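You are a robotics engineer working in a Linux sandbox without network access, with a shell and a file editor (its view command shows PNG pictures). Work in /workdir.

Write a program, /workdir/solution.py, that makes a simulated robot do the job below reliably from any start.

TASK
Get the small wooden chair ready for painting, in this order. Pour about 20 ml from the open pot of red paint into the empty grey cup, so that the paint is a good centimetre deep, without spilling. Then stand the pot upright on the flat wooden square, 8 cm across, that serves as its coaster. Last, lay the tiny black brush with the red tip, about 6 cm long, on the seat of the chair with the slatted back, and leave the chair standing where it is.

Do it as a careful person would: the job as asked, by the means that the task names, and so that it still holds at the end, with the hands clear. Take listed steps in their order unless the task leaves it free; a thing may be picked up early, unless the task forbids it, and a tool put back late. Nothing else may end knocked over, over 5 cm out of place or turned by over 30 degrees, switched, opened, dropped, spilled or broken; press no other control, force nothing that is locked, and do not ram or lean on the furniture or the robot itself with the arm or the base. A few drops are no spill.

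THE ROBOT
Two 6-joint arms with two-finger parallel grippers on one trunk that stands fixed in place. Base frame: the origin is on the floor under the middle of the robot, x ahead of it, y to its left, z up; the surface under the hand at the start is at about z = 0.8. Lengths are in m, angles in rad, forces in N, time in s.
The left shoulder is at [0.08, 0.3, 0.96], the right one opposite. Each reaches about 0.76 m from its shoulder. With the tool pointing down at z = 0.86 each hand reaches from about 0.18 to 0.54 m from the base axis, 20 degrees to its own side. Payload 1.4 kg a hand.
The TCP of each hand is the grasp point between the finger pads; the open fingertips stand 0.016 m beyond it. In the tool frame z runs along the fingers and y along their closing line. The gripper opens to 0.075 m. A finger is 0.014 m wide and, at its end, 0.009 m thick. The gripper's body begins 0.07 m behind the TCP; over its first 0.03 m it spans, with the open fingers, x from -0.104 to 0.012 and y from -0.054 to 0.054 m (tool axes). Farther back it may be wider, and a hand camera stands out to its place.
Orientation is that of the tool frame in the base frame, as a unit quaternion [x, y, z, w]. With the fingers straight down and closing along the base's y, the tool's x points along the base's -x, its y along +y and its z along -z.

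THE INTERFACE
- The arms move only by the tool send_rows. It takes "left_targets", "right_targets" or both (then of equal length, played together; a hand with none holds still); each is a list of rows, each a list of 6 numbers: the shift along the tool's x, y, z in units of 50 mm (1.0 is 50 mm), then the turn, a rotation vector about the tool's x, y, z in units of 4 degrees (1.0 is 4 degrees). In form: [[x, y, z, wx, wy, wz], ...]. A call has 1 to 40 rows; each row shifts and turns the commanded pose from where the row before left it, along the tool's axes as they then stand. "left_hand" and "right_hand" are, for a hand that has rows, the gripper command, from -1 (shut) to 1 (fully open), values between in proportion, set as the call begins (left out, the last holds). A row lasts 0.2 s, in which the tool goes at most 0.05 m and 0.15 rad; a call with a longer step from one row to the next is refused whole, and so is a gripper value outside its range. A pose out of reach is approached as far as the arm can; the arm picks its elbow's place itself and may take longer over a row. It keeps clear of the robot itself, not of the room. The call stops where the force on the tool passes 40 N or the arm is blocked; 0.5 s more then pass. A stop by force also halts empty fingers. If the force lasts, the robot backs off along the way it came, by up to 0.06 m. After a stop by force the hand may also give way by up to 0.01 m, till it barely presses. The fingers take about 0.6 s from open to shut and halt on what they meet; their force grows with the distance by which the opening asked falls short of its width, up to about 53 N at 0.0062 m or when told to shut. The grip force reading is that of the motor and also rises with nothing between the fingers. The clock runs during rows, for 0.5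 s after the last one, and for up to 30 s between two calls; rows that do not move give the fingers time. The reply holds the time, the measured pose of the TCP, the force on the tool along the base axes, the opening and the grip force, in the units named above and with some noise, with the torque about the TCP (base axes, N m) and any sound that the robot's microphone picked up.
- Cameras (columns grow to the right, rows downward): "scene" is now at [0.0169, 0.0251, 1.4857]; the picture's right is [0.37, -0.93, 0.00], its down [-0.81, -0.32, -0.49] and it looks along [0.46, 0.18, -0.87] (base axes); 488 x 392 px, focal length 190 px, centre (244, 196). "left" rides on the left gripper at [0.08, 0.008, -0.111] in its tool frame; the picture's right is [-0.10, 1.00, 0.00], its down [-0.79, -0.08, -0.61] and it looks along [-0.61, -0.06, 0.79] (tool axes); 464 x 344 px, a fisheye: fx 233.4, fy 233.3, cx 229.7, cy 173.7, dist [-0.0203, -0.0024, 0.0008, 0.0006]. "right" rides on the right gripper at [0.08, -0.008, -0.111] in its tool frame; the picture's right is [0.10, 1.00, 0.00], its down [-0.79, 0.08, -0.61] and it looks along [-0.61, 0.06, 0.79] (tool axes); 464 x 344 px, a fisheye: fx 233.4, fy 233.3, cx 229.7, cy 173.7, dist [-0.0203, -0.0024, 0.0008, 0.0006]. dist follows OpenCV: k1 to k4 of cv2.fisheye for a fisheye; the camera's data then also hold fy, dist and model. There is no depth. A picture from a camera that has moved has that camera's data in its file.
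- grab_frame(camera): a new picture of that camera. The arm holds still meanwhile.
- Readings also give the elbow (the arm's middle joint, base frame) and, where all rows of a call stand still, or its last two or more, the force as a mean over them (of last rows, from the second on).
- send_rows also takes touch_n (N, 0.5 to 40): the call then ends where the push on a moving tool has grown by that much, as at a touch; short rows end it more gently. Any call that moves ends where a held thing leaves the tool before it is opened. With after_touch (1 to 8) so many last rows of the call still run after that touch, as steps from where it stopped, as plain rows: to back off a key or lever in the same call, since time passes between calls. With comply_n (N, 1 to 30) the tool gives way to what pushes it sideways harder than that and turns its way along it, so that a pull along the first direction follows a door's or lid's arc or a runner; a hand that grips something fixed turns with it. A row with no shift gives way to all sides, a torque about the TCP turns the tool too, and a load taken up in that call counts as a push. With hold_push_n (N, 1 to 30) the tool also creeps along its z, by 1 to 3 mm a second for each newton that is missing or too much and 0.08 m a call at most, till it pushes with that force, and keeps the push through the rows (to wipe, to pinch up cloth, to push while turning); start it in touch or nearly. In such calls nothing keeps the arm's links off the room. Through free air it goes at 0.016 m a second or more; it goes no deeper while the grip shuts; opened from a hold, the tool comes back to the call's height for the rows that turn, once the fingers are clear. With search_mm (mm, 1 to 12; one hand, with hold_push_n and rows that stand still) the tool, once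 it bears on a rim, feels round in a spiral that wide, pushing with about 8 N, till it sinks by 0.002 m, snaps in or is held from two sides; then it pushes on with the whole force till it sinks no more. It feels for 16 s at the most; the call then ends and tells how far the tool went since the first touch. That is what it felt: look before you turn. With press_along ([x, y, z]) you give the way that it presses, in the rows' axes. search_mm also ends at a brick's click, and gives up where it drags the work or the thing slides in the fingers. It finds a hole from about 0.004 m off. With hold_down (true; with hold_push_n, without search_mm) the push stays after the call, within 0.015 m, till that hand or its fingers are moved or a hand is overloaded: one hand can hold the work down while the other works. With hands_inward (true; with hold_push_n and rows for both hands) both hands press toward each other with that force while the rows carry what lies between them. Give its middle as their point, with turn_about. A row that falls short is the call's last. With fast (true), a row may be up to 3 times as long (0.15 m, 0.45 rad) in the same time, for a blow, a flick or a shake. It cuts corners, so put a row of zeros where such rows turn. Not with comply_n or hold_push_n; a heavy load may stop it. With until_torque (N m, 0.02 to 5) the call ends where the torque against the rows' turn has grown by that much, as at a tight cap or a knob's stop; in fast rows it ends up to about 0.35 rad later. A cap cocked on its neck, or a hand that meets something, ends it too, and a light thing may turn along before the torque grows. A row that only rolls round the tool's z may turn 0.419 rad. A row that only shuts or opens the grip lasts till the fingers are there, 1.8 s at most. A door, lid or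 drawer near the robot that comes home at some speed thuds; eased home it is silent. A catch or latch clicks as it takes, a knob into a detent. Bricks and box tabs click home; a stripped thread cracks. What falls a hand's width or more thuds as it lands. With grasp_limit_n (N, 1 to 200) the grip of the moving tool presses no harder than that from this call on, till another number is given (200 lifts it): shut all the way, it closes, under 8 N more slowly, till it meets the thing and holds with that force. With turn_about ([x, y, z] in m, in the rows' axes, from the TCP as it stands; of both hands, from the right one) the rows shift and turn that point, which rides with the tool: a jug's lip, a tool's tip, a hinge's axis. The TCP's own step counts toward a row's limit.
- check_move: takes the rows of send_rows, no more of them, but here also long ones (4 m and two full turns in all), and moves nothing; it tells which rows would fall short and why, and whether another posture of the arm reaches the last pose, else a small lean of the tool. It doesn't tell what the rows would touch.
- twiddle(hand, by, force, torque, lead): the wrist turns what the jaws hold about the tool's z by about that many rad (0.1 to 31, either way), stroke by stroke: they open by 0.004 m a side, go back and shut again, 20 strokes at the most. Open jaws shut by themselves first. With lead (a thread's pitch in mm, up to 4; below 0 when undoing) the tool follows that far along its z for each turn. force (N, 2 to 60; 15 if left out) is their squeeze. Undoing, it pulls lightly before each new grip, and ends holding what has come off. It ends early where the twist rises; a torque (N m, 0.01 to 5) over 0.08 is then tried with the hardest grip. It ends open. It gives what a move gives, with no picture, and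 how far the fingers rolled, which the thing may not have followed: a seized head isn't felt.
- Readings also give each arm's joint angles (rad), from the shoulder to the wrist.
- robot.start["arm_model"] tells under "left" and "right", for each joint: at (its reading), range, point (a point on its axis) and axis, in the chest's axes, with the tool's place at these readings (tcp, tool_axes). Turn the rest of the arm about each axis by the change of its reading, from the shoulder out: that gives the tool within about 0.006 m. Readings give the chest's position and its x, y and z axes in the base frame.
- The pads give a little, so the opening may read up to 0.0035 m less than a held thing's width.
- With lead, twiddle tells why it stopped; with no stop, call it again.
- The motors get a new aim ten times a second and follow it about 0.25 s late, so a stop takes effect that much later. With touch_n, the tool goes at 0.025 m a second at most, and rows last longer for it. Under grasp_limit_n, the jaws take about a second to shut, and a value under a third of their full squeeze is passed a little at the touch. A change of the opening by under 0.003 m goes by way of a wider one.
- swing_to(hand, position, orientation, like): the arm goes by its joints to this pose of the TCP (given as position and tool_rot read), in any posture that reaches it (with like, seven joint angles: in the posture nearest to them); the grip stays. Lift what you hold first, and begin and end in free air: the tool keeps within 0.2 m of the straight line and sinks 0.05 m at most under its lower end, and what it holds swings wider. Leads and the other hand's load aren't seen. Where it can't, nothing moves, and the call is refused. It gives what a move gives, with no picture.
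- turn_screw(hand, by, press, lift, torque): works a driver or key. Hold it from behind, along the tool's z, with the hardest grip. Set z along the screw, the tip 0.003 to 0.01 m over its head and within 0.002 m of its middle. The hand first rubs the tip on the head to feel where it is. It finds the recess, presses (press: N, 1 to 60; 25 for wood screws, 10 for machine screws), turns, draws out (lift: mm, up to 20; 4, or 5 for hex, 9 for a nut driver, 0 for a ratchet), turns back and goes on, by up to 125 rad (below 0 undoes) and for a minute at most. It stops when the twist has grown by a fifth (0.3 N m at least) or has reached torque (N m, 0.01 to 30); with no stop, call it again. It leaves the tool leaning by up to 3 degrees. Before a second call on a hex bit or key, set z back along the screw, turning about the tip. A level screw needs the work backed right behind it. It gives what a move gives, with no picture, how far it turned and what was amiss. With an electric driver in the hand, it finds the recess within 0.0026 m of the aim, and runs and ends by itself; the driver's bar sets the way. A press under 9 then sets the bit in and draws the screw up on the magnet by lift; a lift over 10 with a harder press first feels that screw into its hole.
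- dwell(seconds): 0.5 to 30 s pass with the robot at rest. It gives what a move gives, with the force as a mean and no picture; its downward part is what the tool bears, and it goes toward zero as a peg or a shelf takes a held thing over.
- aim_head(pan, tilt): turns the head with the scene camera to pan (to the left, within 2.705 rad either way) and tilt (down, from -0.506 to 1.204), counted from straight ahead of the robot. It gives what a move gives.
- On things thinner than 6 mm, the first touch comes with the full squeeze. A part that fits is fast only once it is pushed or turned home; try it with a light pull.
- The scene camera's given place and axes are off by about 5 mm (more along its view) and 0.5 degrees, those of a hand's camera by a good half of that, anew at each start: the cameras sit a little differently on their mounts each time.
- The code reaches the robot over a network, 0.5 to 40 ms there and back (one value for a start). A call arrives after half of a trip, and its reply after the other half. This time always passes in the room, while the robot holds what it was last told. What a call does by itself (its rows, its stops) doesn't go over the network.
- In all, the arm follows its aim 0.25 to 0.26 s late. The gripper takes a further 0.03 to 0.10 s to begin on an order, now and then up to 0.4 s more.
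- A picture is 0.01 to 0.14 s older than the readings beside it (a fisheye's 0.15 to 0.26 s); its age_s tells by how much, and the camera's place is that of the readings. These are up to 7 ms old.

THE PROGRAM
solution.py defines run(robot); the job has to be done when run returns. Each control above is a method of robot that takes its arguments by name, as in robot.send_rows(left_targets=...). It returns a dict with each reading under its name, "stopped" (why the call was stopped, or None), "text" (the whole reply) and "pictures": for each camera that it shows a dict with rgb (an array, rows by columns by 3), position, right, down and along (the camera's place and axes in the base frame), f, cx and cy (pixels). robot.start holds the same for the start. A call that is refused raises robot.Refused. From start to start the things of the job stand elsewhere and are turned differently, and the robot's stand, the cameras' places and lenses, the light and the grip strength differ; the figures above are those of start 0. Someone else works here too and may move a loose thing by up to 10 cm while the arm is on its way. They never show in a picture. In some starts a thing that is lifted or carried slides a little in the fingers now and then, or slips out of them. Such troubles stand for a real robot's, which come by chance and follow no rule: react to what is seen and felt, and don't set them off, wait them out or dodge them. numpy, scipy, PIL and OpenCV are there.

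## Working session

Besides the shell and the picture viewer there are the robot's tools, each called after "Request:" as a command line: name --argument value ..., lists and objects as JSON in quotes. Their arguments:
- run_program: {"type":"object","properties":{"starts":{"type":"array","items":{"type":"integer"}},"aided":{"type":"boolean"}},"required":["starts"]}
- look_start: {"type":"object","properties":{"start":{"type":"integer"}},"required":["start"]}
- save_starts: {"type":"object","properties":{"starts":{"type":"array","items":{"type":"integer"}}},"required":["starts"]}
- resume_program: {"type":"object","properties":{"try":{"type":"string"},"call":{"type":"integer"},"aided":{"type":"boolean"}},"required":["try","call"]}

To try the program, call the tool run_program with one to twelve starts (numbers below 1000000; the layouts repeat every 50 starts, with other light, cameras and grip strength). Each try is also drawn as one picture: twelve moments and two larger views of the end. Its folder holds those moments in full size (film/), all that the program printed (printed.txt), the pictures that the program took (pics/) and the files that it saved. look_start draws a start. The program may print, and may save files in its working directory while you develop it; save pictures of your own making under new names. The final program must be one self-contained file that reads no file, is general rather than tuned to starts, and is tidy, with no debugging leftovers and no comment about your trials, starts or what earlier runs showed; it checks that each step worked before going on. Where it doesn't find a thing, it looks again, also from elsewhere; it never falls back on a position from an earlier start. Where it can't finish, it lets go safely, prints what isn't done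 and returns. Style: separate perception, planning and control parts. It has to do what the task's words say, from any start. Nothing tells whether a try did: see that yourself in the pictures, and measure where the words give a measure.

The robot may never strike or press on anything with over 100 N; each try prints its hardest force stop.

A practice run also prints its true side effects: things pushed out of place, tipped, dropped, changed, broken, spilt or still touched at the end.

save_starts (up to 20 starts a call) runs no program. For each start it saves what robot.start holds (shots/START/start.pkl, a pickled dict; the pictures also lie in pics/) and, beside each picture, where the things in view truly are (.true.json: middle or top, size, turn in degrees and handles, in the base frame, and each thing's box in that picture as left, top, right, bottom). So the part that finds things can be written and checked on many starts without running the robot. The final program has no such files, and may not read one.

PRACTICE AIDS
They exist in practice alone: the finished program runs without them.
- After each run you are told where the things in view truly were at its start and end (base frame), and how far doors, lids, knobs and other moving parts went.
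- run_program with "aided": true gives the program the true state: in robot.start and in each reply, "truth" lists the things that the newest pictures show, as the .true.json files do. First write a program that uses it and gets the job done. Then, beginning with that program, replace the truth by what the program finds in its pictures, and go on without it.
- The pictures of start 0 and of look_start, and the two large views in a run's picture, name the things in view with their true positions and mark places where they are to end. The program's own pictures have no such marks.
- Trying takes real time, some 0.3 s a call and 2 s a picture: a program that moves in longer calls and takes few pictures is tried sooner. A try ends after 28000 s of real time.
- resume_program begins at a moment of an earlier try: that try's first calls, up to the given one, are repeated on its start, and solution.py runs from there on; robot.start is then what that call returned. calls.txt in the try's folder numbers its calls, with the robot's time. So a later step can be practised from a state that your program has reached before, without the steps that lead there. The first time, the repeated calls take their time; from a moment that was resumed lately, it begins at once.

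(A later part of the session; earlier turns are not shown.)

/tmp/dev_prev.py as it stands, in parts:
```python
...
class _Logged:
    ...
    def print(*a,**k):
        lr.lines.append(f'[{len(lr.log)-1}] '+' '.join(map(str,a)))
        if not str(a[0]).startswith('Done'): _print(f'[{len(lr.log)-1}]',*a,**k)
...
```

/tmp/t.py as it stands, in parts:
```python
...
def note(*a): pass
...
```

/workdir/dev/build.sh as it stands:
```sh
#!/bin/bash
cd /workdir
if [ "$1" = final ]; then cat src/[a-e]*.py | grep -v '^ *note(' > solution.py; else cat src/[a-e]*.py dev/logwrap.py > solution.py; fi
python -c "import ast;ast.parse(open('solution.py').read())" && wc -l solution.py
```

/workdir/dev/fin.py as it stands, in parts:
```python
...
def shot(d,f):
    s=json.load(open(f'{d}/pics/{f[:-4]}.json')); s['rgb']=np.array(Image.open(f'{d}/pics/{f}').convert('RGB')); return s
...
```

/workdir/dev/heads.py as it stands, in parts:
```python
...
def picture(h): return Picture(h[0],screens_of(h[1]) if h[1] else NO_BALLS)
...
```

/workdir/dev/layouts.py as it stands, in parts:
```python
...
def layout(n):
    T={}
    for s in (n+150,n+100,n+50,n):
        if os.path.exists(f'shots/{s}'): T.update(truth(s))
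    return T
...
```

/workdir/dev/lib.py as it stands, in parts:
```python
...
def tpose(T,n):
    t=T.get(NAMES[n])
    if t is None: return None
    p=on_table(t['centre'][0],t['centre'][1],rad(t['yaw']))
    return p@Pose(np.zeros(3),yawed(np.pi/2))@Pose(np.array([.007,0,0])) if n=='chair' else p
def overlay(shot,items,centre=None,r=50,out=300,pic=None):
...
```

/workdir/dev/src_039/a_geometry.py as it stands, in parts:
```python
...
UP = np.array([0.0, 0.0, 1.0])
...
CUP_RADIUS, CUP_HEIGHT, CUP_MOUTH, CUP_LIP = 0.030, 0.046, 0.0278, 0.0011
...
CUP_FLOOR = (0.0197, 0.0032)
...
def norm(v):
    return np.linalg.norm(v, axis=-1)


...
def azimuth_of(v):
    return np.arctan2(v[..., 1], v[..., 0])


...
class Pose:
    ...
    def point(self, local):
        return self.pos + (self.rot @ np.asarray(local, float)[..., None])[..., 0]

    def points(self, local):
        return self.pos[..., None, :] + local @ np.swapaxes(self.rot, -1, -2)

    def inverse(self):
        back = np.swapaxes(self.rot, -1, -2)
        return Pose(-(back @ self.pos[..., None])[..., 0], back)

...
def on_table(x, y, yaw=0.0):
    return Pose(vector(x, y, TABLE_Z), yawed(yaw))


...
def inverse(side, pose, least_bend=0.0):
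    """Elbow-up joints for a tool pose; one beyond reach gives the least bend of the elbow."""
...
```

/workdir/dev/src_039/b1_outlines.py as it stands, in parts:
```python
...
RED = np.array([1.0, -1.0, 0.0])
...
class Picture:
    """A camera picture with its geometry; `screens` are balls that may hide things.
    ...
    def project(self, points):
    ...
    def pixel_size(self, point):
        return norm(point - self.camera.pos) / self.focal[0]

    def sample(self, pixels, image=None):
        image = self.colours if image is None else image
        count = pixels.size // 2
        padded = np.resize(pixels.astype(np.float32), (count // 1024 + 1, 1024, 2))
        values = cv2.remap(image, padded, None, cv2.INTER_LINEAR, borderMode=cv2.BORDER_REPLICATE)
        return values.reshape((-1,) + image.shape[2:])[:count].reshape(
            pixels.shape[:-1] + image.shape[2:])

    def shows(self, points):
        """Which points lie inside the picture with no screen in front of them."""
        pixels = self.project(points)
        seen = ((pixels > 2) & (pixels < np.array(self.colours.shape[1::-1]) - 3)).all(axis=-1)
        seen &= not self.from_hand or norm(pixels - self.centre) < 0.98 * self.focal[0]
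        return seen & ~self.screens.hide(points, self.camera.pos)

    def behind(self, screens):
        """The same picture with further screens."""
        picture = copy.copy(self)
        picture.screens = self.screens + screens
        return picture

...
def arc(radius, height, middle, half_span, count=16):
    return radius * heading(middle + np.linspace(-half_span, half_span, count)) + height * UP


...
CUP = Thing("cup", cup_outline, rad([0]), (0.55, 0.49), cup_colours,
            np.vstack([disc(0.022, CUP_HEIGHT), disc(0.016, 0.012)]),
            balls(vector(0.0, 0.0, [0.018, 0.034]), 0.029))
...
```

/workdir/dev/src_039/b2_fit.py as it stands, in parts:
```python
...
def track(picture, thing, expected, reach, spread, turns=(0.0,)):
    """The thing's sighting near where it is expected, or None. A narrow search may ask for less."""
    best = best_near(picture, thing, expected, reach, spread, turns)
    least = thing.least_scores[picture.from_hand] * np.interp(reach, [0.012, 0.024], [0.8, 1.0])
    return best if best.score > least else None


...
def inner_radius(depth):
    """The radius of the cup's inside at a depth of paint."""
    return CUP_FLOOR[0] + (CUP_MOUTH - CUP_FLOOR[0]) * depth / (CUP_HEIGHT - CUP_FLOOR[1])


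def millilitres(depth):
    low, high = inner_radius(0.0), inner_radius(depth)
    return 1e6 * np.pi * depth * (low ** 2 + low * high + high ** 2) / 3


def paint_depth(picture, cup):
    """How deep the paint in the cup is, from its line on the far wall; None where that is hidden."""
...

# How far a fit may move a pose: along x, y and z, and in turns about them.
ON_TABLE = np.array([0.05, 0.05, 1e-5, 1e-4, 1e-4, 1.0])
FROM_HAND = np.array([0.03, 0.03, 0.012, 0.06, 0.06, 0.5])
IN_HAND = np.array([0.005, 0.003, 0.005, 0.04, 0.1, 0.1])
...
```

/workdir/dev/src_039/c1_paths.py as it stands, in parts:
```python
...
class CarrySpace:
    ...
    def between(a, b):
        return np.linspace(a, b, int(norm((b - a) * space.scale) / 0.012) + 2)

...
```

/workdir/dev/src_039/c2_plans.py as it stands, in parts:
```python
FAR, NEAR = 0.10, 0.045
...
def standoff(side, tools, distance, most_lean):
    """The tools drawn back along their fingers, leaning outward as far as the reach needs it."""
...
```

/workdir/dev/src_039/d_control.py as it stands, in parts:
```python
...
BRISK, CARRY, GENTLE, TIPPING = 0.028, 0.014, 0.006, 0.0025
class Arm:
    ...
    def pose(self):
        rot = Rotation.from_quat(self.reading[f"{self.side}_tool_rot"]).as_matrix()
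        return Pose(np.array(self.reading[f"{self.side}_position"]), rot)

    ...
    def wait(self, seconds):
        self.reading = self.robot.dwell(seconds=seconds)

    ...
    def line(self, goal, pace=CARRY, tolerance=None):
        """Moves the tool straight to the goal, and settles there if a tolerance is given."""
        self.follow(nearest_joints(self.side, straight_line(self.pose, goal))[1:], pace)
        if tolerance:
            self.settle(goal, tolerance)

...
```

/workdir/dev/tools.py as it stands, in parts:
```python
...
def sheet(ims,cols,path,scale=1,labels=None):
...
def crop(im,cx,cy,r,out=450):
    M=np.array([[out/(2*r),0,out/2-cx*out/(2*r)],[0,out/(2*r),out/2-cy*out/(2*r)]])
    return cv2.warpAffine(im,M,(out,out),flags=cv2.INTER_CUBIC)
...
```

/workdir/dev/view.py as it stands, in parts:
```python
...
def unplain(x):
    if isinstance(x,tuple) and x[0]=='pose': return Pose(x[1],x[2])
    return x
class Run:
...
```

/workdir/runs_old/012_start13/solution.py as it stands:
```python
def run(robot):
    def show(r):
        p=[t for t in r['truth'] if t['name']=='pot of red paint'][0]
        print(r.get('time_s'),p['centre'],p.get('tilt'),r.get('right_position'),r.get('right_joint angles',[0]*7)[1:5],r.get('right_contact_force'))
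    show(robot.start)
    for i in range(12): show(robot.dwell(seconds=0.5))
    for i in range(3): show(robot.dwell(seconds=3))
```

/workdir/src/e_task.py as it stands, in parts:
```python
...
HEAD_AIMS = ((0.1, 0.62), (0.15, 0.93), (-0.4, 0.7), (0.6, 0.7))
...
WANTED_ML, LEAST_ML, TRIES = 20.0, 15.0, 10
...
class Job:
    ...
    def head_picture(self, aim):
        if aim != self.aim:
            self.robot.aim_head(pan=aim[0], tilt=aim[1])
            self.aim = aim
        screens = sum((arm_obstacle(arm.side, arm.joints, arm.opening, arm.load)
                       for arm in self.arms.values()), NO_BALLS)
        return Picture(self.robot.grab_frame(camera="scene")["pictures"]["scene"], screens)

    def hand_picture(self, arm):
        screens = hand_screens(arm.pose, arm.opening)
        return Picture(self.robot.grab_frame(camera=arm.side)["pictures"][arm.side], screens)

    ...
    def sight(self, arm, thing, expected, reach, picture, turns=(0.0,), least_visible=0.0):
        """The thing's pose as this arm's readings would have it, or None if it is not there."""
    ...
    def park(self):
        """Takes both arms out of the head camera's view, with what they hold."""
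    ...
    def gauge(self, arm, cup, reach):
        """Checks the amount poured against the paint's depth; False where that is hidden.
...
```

View /workdir/pics/b.png

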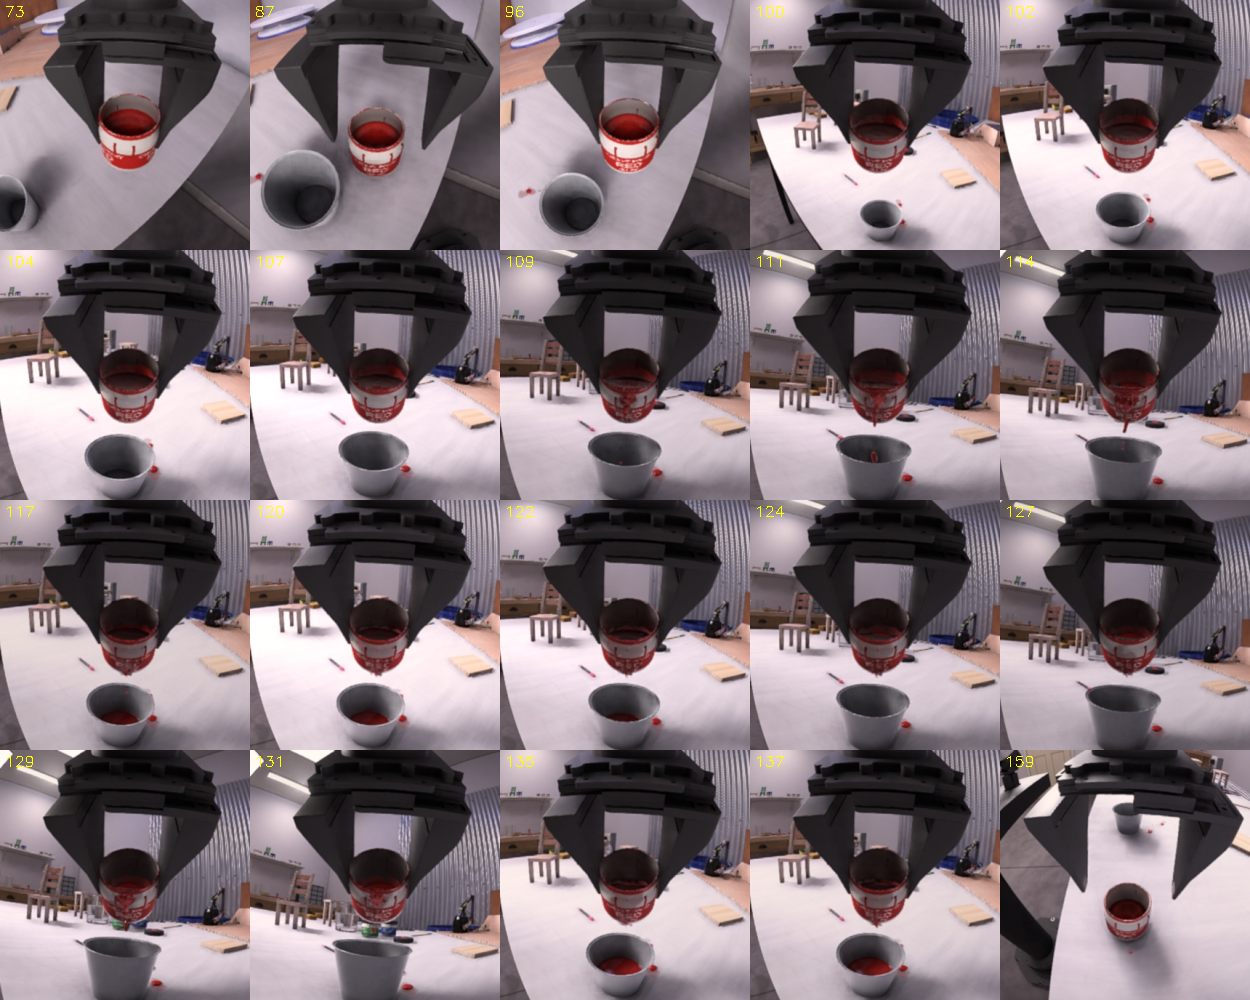

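```bash
cd /workdir && export OMP_NUM_THREADS=1 OPENBLAS_NUM_THREADS=1 && cat > dev/fin2.py <<'E'
from dev.fin import *
T=[];L=[]
for name in sys.argv[1].split(','):
    d='runs/'+name; n=int(d.split('start')[1]); cup=tpose(layout(n%50),'cup')
    calls=[l.split() for l in open(d+'/calls.txt')]
    F=[f for f in sorted(os.listdir(d+'/pics')) if f.endswith('png') and f[:3]!='000']; G=[int(c[0]) for c in calls if 'grab_frame' in c]
    dw=[int(c[0]) for c in calls if 'dwell' in c]
    use=[(f,g) for f,g in zip(F,G) if 'scene' not in f and (g-1 in dw or dw[-1]<g<dw[-1]+5)]
    for f,g in use[-4:]:
        s=shot(d,f); P=Picture(s); t=track(P,CUP,cup,0.04,FROM_HAND); p=t.pose if t else cup
        dep=paint_depth(P,p)
        T.append(overlay(s,[(CUP,p)],centre=p.point([0,0,.035]),r=.05/P.pixel_size(p.pos),out=250)[::-1,::-1]); L.append(f'{n} {g} {t and round(float(t.score),2)} {dep and round(dep*1000,1)}')
    sc=shot(d,[f for f in F if 'scene' in f][-1]); P=Picture(sc); t=track(P,CUP,cup,0.03,ON_TABLE); p=t.pose if t else cup
    dep=paint_depth(P,p); T.append(crop(sc['rgb'],*P.project(p.point([0,0,.03])),14,250)); L.append(f'head {dep and round(dep*1000,1)}')
    while len(T)%5: T.append(T[-1]*0); L.append('')
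sheet(T,5,'pics/b.png',labels=L)
E
python -m dev.fin2 039_start400,039_start417,039_start407
```

```text
(no output)
```

View /workdir/pics/b.png

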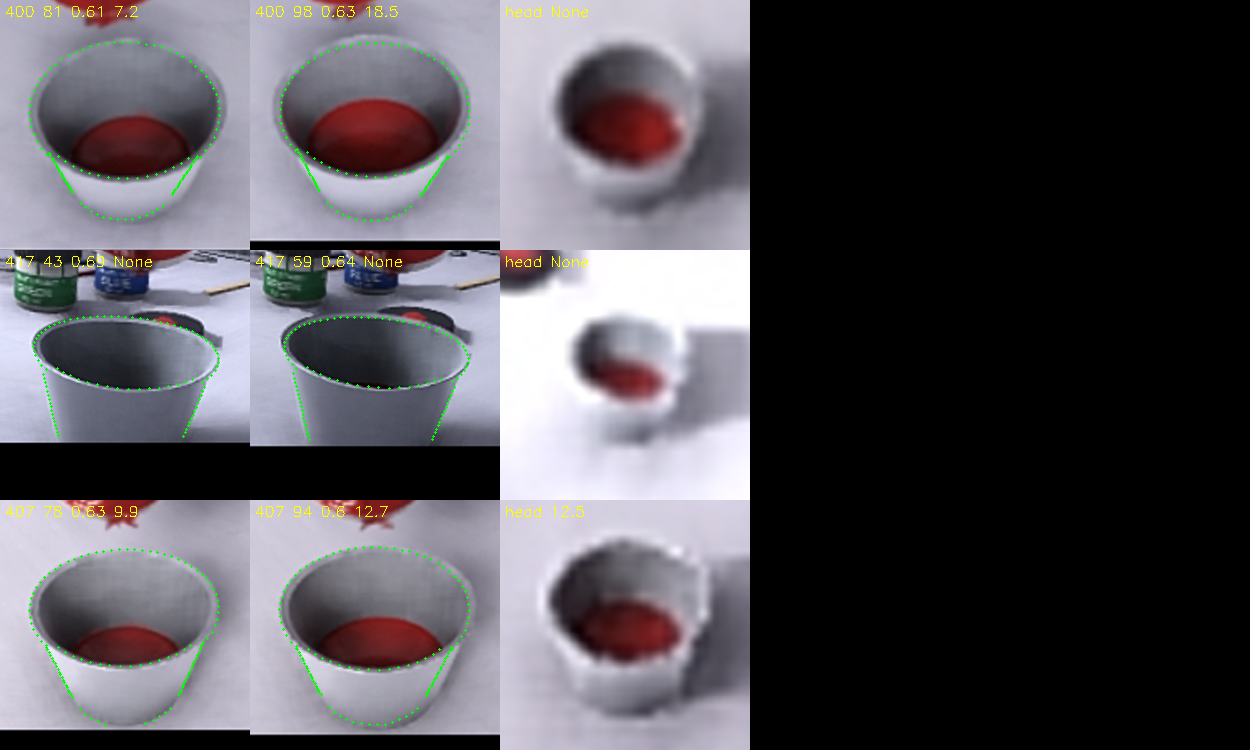

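```bash
cd /workdir && export OMP_NUM_THREADS=1 OPENBLAS_NUM_THREADS=1 && sed -n 55,75p runs/039_start417/calls.txt | awk '{printf "%s:%s:%s ",$1,$2,substr($4,1,4)}'; echo; ls runs/039_start417/pics | grep png | tr '\n' ' '; echo; grep -l "depth.*None" runs/0[23]*/notes.txt | while read f; do echo $f $(grep -E "depth" $f | tr '\n' '|'); done
```

```text
55:168.6:send 56:169.9:send 57:169.9:grab 58:175.1:dwel 59:175.1:grab 60:195.8:dwel 61:201.2:send 62:201.2:grab 63:201.4:grab 64:207.9:send 65:208.0:grab 66:211.8:send 67:211.8:grab 68:214.7:send 69:214.7:grab 70:217.3:send 71:218.8:send 72:220.4:send 73:221.9:send 74:223.4:send 75:225.0:send 
000_left.png 000_right.png 000_scene.png 008_scene.png 011_left.png 018_right.png 021_right.png 023_right.png 032_right.png 035_right.png 037_right.png 040_right.png 042_right.png 045_right.png 047_right.png 050_right.png 054_right.png 056_right.png 059_right.png 061_right.png 064_right.png 066_right.png 068_right.png 074_right.png 076_right.png 080_scene.png 081_scene.png 083_right.png 085_right.png 088_right.png 101_right.png 106_scene.png 109_left.png 112_left.png 114_left.png 126_left.png 129_left.png 131_left.png 143_left.png 
runs/023_start67/notes.txt [41] depth 52.7 13.2 None|[57] depth 60. 20.9 21.9|
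runs/030_start217/notes.txt [73] depth 52. 12.5 None|[87] depth 59.9 20.2 None|
```

```bash
cd /workdir && export OMP_NUM_THREADS=1 OPENBLAS_NUM_THREADS=1 && cat dev/view.py | head -50 && cat > dev/hd.py <<'E'
from dev.view import *
from multiprocessing import Pool
def depth2(picture, cup, k):
    eye = cup.inverse().point(picture.camera.pos)
    span = max(3, round(k*picture.pixel_size(cup.pos) / 0.0005))
    depths = 0.0005*np.arange(-3-span, 57+span)[:, None, None]
    wall = inner_radius(depths) * arc(1.0, 0.0, azimuth_of(eye) + np.pi, 1.1, 25)
    wall = wall + (CUP_FLOOR[1] + depths) * UP
    at_mouth = wall + (eye - wall) * (CUP_HEIGHT - wall[..., 2:]) / (eye[2] - wall[..., 2:])
    seen = (norm(at_mouth[..., :2]) < CUP_MOUTH - 0.001) & picture.shows(cup.points(wall))
    colours = picture.sample(picture.project(cup.points(wall)))
    redness = colours @ RED / (colours[..., 0] + 0.1)
    fall, usable = redness[:-2*span] - redness[2*span:], seen[:-2*span] & seen[2*span:]
    steps = np.array([np.median(f[u]) if u.sum() >= 6 else np.nan for f, u in zip(fall, usable)])
    if not np.any(steps > 0.15):
        return 0.0 if np.isfinite(steps[:12]).any() and np.median(redness[:18][seen[:18]]) < 0.2 else None
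    weights = np.nan_to_num(steps - 0.75 * np.nanmax(steps)).clip(0.0)
    weights[np.abs(np.arange(len(steps)) - np.nanargmax(steps)) > span+2] = 0.0
    return float(weights @ depths[span:-span].ravel() / weights.sum())
def f(name):
    R=Run(name); D=[(j,a) for j,k,a in R.N if k=='depth']
    if not D: return None
    j,a=D[-1]
    H=[i for i,(k,_,r) in enumerate(R.L) if k=='grab_frame' and 'scene' in r['pictures']]
    sc=[unplain(x[0]['cup']) for jj,k,x in R.N if k=='scene' and 'cup' in x[0] and jj<j][-1]
    out=[]
    for i in (H[0],[h for h in H if h>j+8][0],H[-1]):
        P=Picture(R.shot(i)); t=track(P,CUP,sc,0.02,ON_TABLE)
        d=t and depth2(P,t.pose,0.8)
        out.append(np.nan if d is None else millilitres(d))
    return name,a[1],a[2] or np.nan,out
if __name__=='__main__':
    names=[d[5:] for r in ('028','029','030','037','038') for d in sorted(glob.glob(f'runs/{r}*'))]
    with Pool(2) as p: O=[o for o in p.map(f,names) if o]
    A=np.array([[o[1],o[2],*o[3]] for o in O]); print(np.isnan(A).sum(0),len(A)); print(np.nanpercentile(A,[0,10,50,90,100],axis=0))
    print([(o[0],np.round(o[3]).tolist()) for o in O if not (15<o[3][1]<27 and 15<o[3][2]<27) or o[3][0]>0])
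E
time python -m dev.hd
```

```text
from dev.lib import *
def unplain(x):
    if isinstance(x,tuple) and x[0]=='pose': return Pose(x[1],x[2])
    return x
class Run:
    def __init__(s,name):
        s.name=name; s.L=logpics(name); s.N=pickle.load(open(f'runs/{name}/notes.pkl','rb'))
    def shot(s,i): return pic(s.L,i)
    def sights(s,i=None,thing=None,kinds=('sight','hold')):
        for j,k,a in s.N:
            if k in kinds and (i is None or j==i) and (thing is None or a[0]==thing):
                yield j,MODELS[a[0]],unplain(a[1]),(a[2] and unplain(a[2][1])),a
    def truth(s,i,name):
        for n,k,r in s.L[i::-1]:
            for t in r.get('truth',[]):
                if t['name']==NAMES[name]: return t
    def tile(s,i,r=70,out=320,marks=True,centre=None):
        S=list(s.sights(i)); sh=s.shot(i)
        if not S: return crop(sh['rgb'],230,150,r*1.5,out)[::-1,::-1].copy()
        items=[(m,p or e) for _,m,e,p,_ in S[::-1]]
        c=np.mean([p.point(m.middle) for m,p in items],0) if centre is None else centre
        return overlay(sh,items if marks else [],c,r,out)[::-1,::-1].copy()
if __name__=='__main__':
    R=Run(sys.argv[1]); idx=[int(x) for x in sys.argv[2].split(',')]; r=int(sys.argv[3]) if len(sys.argv)>3 else 70
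    sheet([R.tile(abs(i),r,marks=i>0) for i in idx],4,'pics/a.png',labels=idx)
[0 1 0 0 0] 53
[[18.738 17.33   0.     0.     0.   ]
 [19.855 19.335  0.    17.59  17.585]
 [20.346 20.638  0.    19.205 19.427]
 [21.169 22.262  0.    21.338 21.17 ]
 [22.225 24.467  0.    24.433 24.573]]
[('029_start214', [0.0, 0.0, 0.0])]
real	0m20.237s
user	0m34.472s
sys	0m2.275s
```

```bash
cd /workdir && export OMP_NUM_THREADS=1 OPENBLAS_NUM_THREADS=1 && grep -E "scene|depth" runs/029_start214/notes.txt | cut -c1-170; python - <<'E'
from dev.hd import *
R=Run('029_start214'); H=[i for i,(k,_,r) in enumerate(R.L) if k=='grab_frame' and 'scene' in r['pictures']]
j=[j for j,k,a in R.N if k=='depth'][-1]
sc=[unplain(x[0]['cup']) for jj,k,x in R.N if k=='scene' and 'cup' in x[0] and jj<j][-1]
T=[]
for i in (H[0],H[-2],H[-1]):
    P=Picture(R.shot(i)); t=track(P,CUP,sc,0.02,ON_TABLE); print(i,t.score,t.pose.pos); T.append(overlay(R.shot(i),[(CUP,t.pose)],r=16,out=300))
sheet(T,3,'pics/b.png')
E
```

```text
[6] scene pot[482.,-106.,-4.] cup[623.,100.,-11.] coaster[665.,-263.,-40.] brush[504.,146.,105.] chair[613.,230.,105.]
[10] scene pot[482.,-106.,-4.] cup[623.,100.,-11.] coaster[665.,-263.,-40.] brush[504.,146.,105.] chair[613.,230.,97.]
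[43] scene cup[623.,100.,-11.] coaster[665.,-263.,-40.] brush[504.,146.,105.] chair[613.,230.,97.] pot[427.,41.,36.]
[59] scene coaster[665.,-263.,-40.] brush[504.,146.,105.] chair[613.,230.,97.] cup[660.,71.,0.]
[80] scene coaster[665.,-263.,-40.] brush[504.,146.,105.] chair[613.,230.,97.] cup[613.,48.,0.] pot[422.,252.,72.]
[111] depth 52.8 13.2 13.
[126] depth 59.7 20.2 20.5
[129] scene coaster[665.,-263.,-40.] brush[504.,146.,105.] chair[613.,230.,97.] cup[613.,48.,0.]
[130] scene coaster[665.,-263.,-40.] brush[504.,146.,105.] chair[613.,230.,97.] cup[613.,48.,0.]
[154] scene coaster[665.,-263.,-40.] brush[504.,146.,105.] chair[613.,230.,97.] cup[613.,48.,0.] pot[457.,59.,-36.]
[188] scene coaster[665.,-263.,-40.] brush[504.,146.,105.] chair[613.,230.,97.] cup[613.,48.,0.] pot[668.,-264.,18.]
6 0.692446462485959 [0.613 0.049 0.8  ]
154 0.7246025742266334 [0.612 0.048 0.8  ]
188 0.741929481444399 [0.612 0.048 0.8  ]
```

View /workdir/pics/b.png

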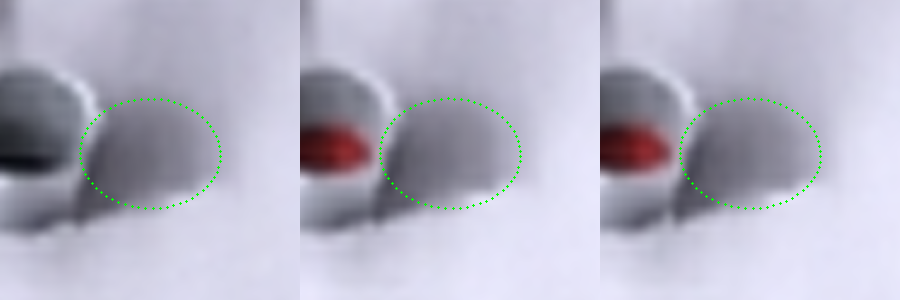

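```bash
cd /workdir && export OMP_NUM_THREADS=1 OPENBLAS_NUM_THREADS=1 && python - <<'E'
from dev.ed import sub,between
between('b2_fit.py','def paint_depth',None,'''def paint_depth(picture, cup):
    """How deep the paint in the cup is, from its line on the far wall; None where that is hidden."""
    eye = cup.inverse().point(picture.camera.pos)
    blur = max(3, round(0.8 * picture.pixel_size(cup.pos) / 0.0005))
    depths = 0.0005 * np.arange(-3 - blur, 57 + blur)[:, None, None]
    wall = inner_radius(depths) * arc(1.0, 0.0, azimuth_of(eye) + np.pi, 1.1, 25)
    wall = wall + (CUP_FLOOR[1] + depths) * UP
    at_mouth = wall + (eye - wall) * (CUP_HEIGHT - wall[..., 2:]) / (eye[2] - wall[..., 2:])
    seen = (norm(at_mouth[..., :2]) < CUP_MOUTH - 0.001) & picture.shows(cup.points(wall))
    colours = picture.sample(picture.project(cup.points(wall)))
    redness = colours @ RED / (colours[..., 0] + 0.1)
    below, above = slice(None, -2 * blur), slice(2 * blur, None)
    fall, usable = redness[below] - redness[above], seen[below] & seen[above]
    steps = np.array([np.median(f[u]) if u.sum() >= 6 else np.nan for f, u in zip(fall, usable)])
    if not np.any(steps > 0.15):
        return 0.0 if np.isfinite(steps[:12]).any() and np.median(redness[:18][seen[:18]]) < 0.2 else None
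    weights = np.nan_to_num(steps - 0.75 * np.nanmax(steps)).clip(0.0)
    weights[np.abs(np.arange(len(steps)) - np.nanargmax(steps)) > blur + 2] = 0.0
    return float(weights @ depths[blur:-blur].ravel() / weights.sum())
''')
between('c2_plans.py','    def looking_into_cup','    def standing_on_coaster','')
between('e_task.py','    def gauge','    # ---- the three steps','''    def gauge(self, picture, cup):
        """Checks the amount poured against the paint's depth; False where that is hidden.
        The depth is the rougher measure, so a small difference counts only in part."""
        depth = cup and paint_depth(picture, cup)
        if depth is not None:
            self.surplus = 0.0
            difference = millilitres(depth) - self.poured
            self.surplus = difference - np.clip(0.65 * difference, -3.5, 3.5)
        note("depth", np.degrees(self.most_tilt), self.poured, depth and millilitres(depth))
        return depth is not None

    def gauge_from_above(self):
        """The head sees deeper into the cup than a hand that pours."""
        self.park()
        picture = self.head_picture(HEAD_AIMS[0])
        sighting = track(picture, CUP, self.scene.poses[CUP], 0.024, ON_TABLE)
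        self.gauge(picture, sighting and sighting.pose)

''')
between('e_task.py','            gauged = self.gauge(arm, cup, 0.008)','        if self.poured < LEAST_ML','''            picture = self.hand_picture(arm)
            gauged = self.gauge(picture.behind(arm.held), self.sight(arm, CUP, cup, 0.008, picture))
        arm.wait(20.0)
        arm.line(standoff(arm.side, arm.pose, NEAR, 0.0), GENTLE)
        if not gauged:
            self.gauge_from_above()
''')
E
dev/build.sh; sed -n '/    def pour(self)/,/def stand_pot/p' src/e_task.py; python -m dev.fin 039 | head -3
cat > dev/hd2.py <<'E'
from dev.fin import *
def f(d):
    n=int(d.split('start')[1]); cup=on_table(*CUPS[n]) if n in CUPS else tpose(layout(n%50),'cup')
    out=[]
    for x in [f for f in sorted(os.listdir(d+'/pics')) if f.endswith('scene.png') and f[:3]!='000']:
        P=Picture(shot(d,x)); t=track(P,CUP,cup,0.03,ON_TABLE); dep=t and t.score>.6 and paint_depth(P,t.pose)
        out.append(round(dep*1000,1) if dep not in (None,False) or dep==0.0 and dep is not False else None)
    return n,out,round(millilitres(out[-1]/1000),1) if out[-1] else None
if __name__=='__main__':
    with Pool(2) as p:
        for o in p.map(f,sorted(glob.glob(f'runs/{sys.argv[1]}*'))): print(*o)
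E
python -m dev.hd2 039
```

```text
2152 solution.py
    def pour(self):
        """Pours in portions and gauges each. The pot stays over the cup till its wall has dripped off."""
        arm = self.fetch(POT, self.planner.pouring, CUP)
        resting, correction = self.home_in(arm.grip, CUP, self.planner.pouring, 0.0, lean=0.0)
        cup, gauged = correction @ self.scene.poses[CUP], False
        self.scene.tests[CUP] = used_cup_colours
        for _ in range(4):
            if self.poured > WANTED_ML - 1.5 or self.most_tilt > FULLEST_TILT:
                break
            more = min(WANTED_ML - self.poured, 0.65 * WANTED_ML)
            goal = min(tilt_for_more(self.most_tilt, more), FULLEST_TILT + rad(3))
            try:
                cup = self.tip(arm, cup, resting.yaw, goal)
                arm.wait(5.0)
            finally:
                if arm.grip:
                    cup = self.tip(arm, cup, resting.yaw, resting.tilt)
            arm.wait(4.0)
            picture = self.hand_picture(arm)
            gauged = self.gauge(picture.behind(arm.held), self.sight(arm, CUP, cup, 0.008, picture))
        arm.wait(20.0)
        arm.line(standoff(arm.side, arm.pose, NEAR, 0.0), GENTLE)
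        if not gauged:
            self.gauge_from_above()
        if self.poured < LEAST_ML and self.most_tilt < FULLEST_TILT:
            raise Trouble("there is too little paint in the cup")

    def stand_pot(self):multiprocessing.pool.RemoteTraceback: 
"""
Traceback (most recent call last):
  File "/workdir/dev/fin.py", line 23, in one
    t=track(P,CUP,cup,0.04,FROM_HAND)
                           ^^^^^^^^^
NameError: name 'FROM_HAND' is not defined
"""

The above exception was the direct cause of the following exception:

Traceback (most recent call last):
  File "/workdir/dev/fin.py", line 36, in <module>
    with Pool(2) as p: O=p.map(one,D)
                         ~~~~~^^^^^^^
NameError: name 'FROM_HAND' is not defined
multiprocessing.pool.RemoteTraceback: 
"""
Traceback (most recent call last):
  File "/workdir/dev/hd2.py", line 6, in f
    P=Picture(shot(d,x)); t=track(P,CUP,cup,0.03,ON_TABLE); dep=t and t.score>.6 and paint_depth(P,t.pose)
                                                 ^^^^^^^^
NameError: name 'ON_TABLE' is not defined
"""

The above exception was the direct cause of the following exception:

Traceback (most recent call last):
  File "/workdir/dev/hd2.py", line 11, in <module>
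    for o in p.map(f,sorted(glob.glob(f'runs/{sys.argv[1]}*'))): print(*o)
             ~~~~~^^^^^^^^^^^^^^^^^^^^^^^^^^^^^^^^^^^^^^^^^^^^^
NameError: name 'ON_TABLE' is not defined
```

```bash
cd /workdir && export OMP_NUM_THREADS=1 OPENBLAS_NUM_THREADS=1 && python - <<'E'
old=open('dev/src_039/b2_fit.py').read()
tail=old[old.index('\n\n# How far a fit may move'):]
open('src/b2_fit.py','a').write(tail)
E
diff -r dev/src_039 src; dev/build.sh; python -m dev.hd2 039
```

```text
diff -r dev/src_039/b2_fit.py src/b2_fit.py
259c259,260
<     depths = np.arange(-0.003, 0.030, 0.0005)[:, None, None]
---
>     blur = max(3, round(0.8 * picture.pixel_size(cup.pos) / 0.0005))
>     depths = 0.0005 * np.arange(-3 - blur, 57 + blur)[:, None, None]
266c267,268
<     fall, usable = redness[:-6] - redness[6:], seen[:-6] & seen[6:]
---
>     below, above = slice(None, -2 * blur), slice(2 * blur, None)
>     fall, usable = redness[below] - redness[above], seen[below] & seen[above]
271,272c273,274
<     weights[np.abs(np.arange(len(steps)) - np.nanargmax(steps)) > 5] = 0.0
<     return float(weights @ depths[3:-3].ravel() / weights.sum())
---
>     weights[np.abs(np.arange(len(steps)) - np.nanargmax(steps)) > blur + 2] = 0.0
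>     return float(weights @ depths[blur:-blur].ravel() / weights.sum())
diff -r dev/src_039/c2_plans.py src/c2_plans.py
170,177d169
<     def looking_into_cup(self, grip, like):
<         """A pose of the pot beside the cup from which the hand's camera sees the paint in there."""
<         azimuths, pitches, distances = grid(ALL_ROUND, rad([20, 30, 40]), [0.16, 0.2, 0.24, 0.28])
<         eyes = self.scene.poses[CUP].pos + distances[:, None] * unit(1.15 * UP - heading(azimuths))
<         tools = Pose(eyes + CUP_HEIGHT * UP, tool_rotation(azimuths, pitches)) @ Pose(-CAMERA_IN_TOOL)
<         checker = self.checker(grip.side, 2 * POT_RADIUS, grip.load, landmark=CUP)
<         return best_of(tools @ grip.hold, checker.rate(tools) * np.exp(-distances / 0.3), like)
< 
diff -r dev/src_039/e_task.py src/e_task.py
385c385
<     def gauge(self, arm, cup, reach):
---
>     def gauge(self, picture, cup):
388,390c388
<         picture = self.hand_picture(arm)
<         cup = self.sight(arm, CUP, cup, reach, picture)
<         depth = cup and paint_depth(picture.behind(arm.held), cup)
---
>         depth = cup and paint_depth(picture, cup)
397a396,402
>     def gauge_from_above(self):
>         """The head sees deeper into the cup than a hand that pours."""
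>         self.park()
>         picture = self.head_picture(HEAD_AIMS[0])
>         sighting = track(picture, CUP, self.scene.poses[CUP], 0.024, ON_TABLE)
>         self.gauge(picture, sighting and sighting.pose)
> 
418c423,424
<             gauged = self.gauge(arm, cup, 0.008)
---
>             picture = self.hand_picture(arm)
>             gauged = self.gauge(picture.behind(arm.held), self.sight(arm, CUP, cup, 0.008, picture))
421,424c427,428
<         rating, beside = self.planner.looking_into_cup(arm.grip, resting)
<         if not gauged and rating > 0.0:
<             self.travel(arm, correction @ arm.grip.tool(beside))
<             self.gauge(arm, cup, 0.02)
---
>         if not gauged:
>             self.gauge_from_above()
2159 solution.py
400 [0.0, 0.0, 14.4, 14.6, 14.4, 14.3] 19.9
402 [0.0, 12.6, 12.3, 12.5, 12.5] 17.1
405 [0.0, 13.9, 13.8, 13.5, 13.5] 18.7
406 [0.0, 14.3, 14.3, 14.1, 14.0] 19.5
407 [0.0, 0.0, 13.2, 13.3, 12.6, 12.6] 17.3
408 [0.0, 15.1, 15.0, 14.5, 14.2] 19.8
410 [0.0, 14.4, 14.1, 14.1] 19.6
413 [0.0, 0.0, 0.0, 12.7] 17.5
415 [0.0, 0.0, 0.0, 16.0, 15.9, 15.0, 15.1, 15.1, 15.1, 15.2, 15.3] 21.5
416 [0.0, 0.0, 12.1, 12.3, 11.7] 15.9
417 [0.0, np.int64(0), np.int64(0), 11.4] 15.5
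418 [0.0, 0.0, 12.7, 13.0, 12.9, 13.0] 17.9
```

Request:
run_program --starts '[467,517]'

```text
start 467: the program ran to its end; ended at 325 s after 121 calls; force stops 0; side effects: none; picture: runs/040_start467/film.png
truly, at the start (base frame, m): pot of red paint middle [0.54, -0.147, 0.823], turned 134.0 degrees; paint mixing cup middle [0.646, 0.031, 0.823], turned 160.0 degrees; seat blank middle [0.595, -0.301, 0.804], turned -62.0 degrees; stubby brush middle [0.429, 0.052, 0.802], turned -36.0 degrees; small wooden chair middle [0.526, 0.257, 0.885], turned -49.0 degrees; rinsing glass middle [0.715, 0.305, 0.846], turned 180.0 degrees; lid of the green paint middle [0.72, 0.195, 0.845], turned 180.0 degrees; pot of green paint middle [0.72, 0.195, 0.823], turned 180.0 degrees
truly, at the end (base frame, m): pot of red paint middle [0.594, -0.299, 0.832], turned 122.0 degrees; paint mixing cup middle [0.646, 0.031, 0.823], turned 159.0 degrees; seat blank middle [0.596, -0.301, 0.804], turned -62.0 degrees; stubby brush middle [0.542, 0.272, 0.873], turned -79.0 degrees; small wooden chair middle [0.525, 0.257, 0.885], turned -49.0 degrees
truly, parts that move: teach arm fore link turns from 0 (shut) to 100 (open) degrees: 0 at the start, 0 to 0 on the way, 0 at the end; teach arm upper link turns from 0 (shut) to 60 (open) degrees: -0 at the start, -0 to -0 on the way, -0 at the end; teach arm hand turns from 0 (shut) to 110 (open) degrees: 0 at the start, 0 to 0 on the way, 0 at the end

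start 517: the program ran to its end; ended at 336 s after 127 calls; force stops 0; side effects: none; picture: runs/040_start517/film.png
truly, at the start (base frame, m): pot of red paint middle [0.54, -0.147, 0.823], turned 134.0 degrees; paint mixing cup middle [0.646, 0.031, 0.823], turned 160.0 degrees; seat blank middle [0.595, -0.301, 0.804], turned -62.0 degrees; stubby brush middle [0.429, 0.052, 0.802], turned -36.0 degrees; small wooden chair middle [0.526, 0.257, 0.885], turned -49.0 degrees; rinsing glass middle [0.715, 0.305, 0.846], turned 180.0 degrees; lid of the green paint middle [0.72, 0.195, 0.845], turned 180.0 degrees; pot of green paint middle [0.72, 0.195, 0.823], turned 180.0 degrees
truly, at the end (base frame, m): pot of red paint middle [0.595, -0.299, 0.832], turned 114.0 degrees; paint mixing cup middle [0.646, 0.031, 0.823], turned 159.0 degrees; seat blank middle [0.595, -0.301, 0.804], turned -62.0 degrees; stubby brush middle [0.541, 0.271, 0.873], turned -79.0 degrees; small wooden chair middle [0.526, 0.257, 0.885], turned -49.0 degrees
truly, parts that move: teach arm fore link turns from 0 (shut) to 100 (open) degrees: 0 at the start, 0 to 0 on the way, 0 at the end; teach arm upper link turns from 0 (shut) to 60 (open) degrees: -0 at the start, -0 to -0 on the way, -0 at the end; teach arm hand turns from 0 (shut) to 110 (open) degrees: 0 at the start, 0 to 0 on the way, 0 at the end
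```

```bash
cd /workdir && python -m dev.sum 040
```

```text
== 040_start467 [10] pot right p25 l0 | [41] depth 53.1 13.7 None | [57] depth 60. 20.3 None | [63] depth 60. 19.6 18.4 | [65] pot right p25 l-1 | [78] touch [2.,-1.2,-0.9] | [85] on coaster [1.2,0.4,6.4] | [86] brush left p30 l0 | [114] touch [1.3,0.2,1.3] | [121] on seat [11.8,-2.5,68.3] | cpu 54
== 040_start517 [10] pot right p25 l0 | [42] depth 52.6 13.2 None | [58] depth 59.5 19.9 None | [64] depth 59.5 19.5 18.7 | [66] pot right p25 l0 | [82] touch [3.7,-0.4,1.4] | [89] on coaster [-0.,1.9,7.8] | [90] brush left p30 l0 | [120] touch [0.7,-0.5,0.8] | [127] on seat [10.3,-1.5,68.7] | cpu 59
```

```bash
cd /workdir && dev/build.sh final && python dev/unused.py; awk 'length>120' solution.py; grep -n -i -E "note\(|debug|trial|TODO|open\(|pickle|truth" solution.py; rm -rf dev/src_041; cp -r src dev/src_041; cp solution.py dev/final_041.py; md5sum solution.py
```

```text
2100 solution.py
unused def run
f3bcdda38420847ad8e1f90c05dc3215  solution.py
```

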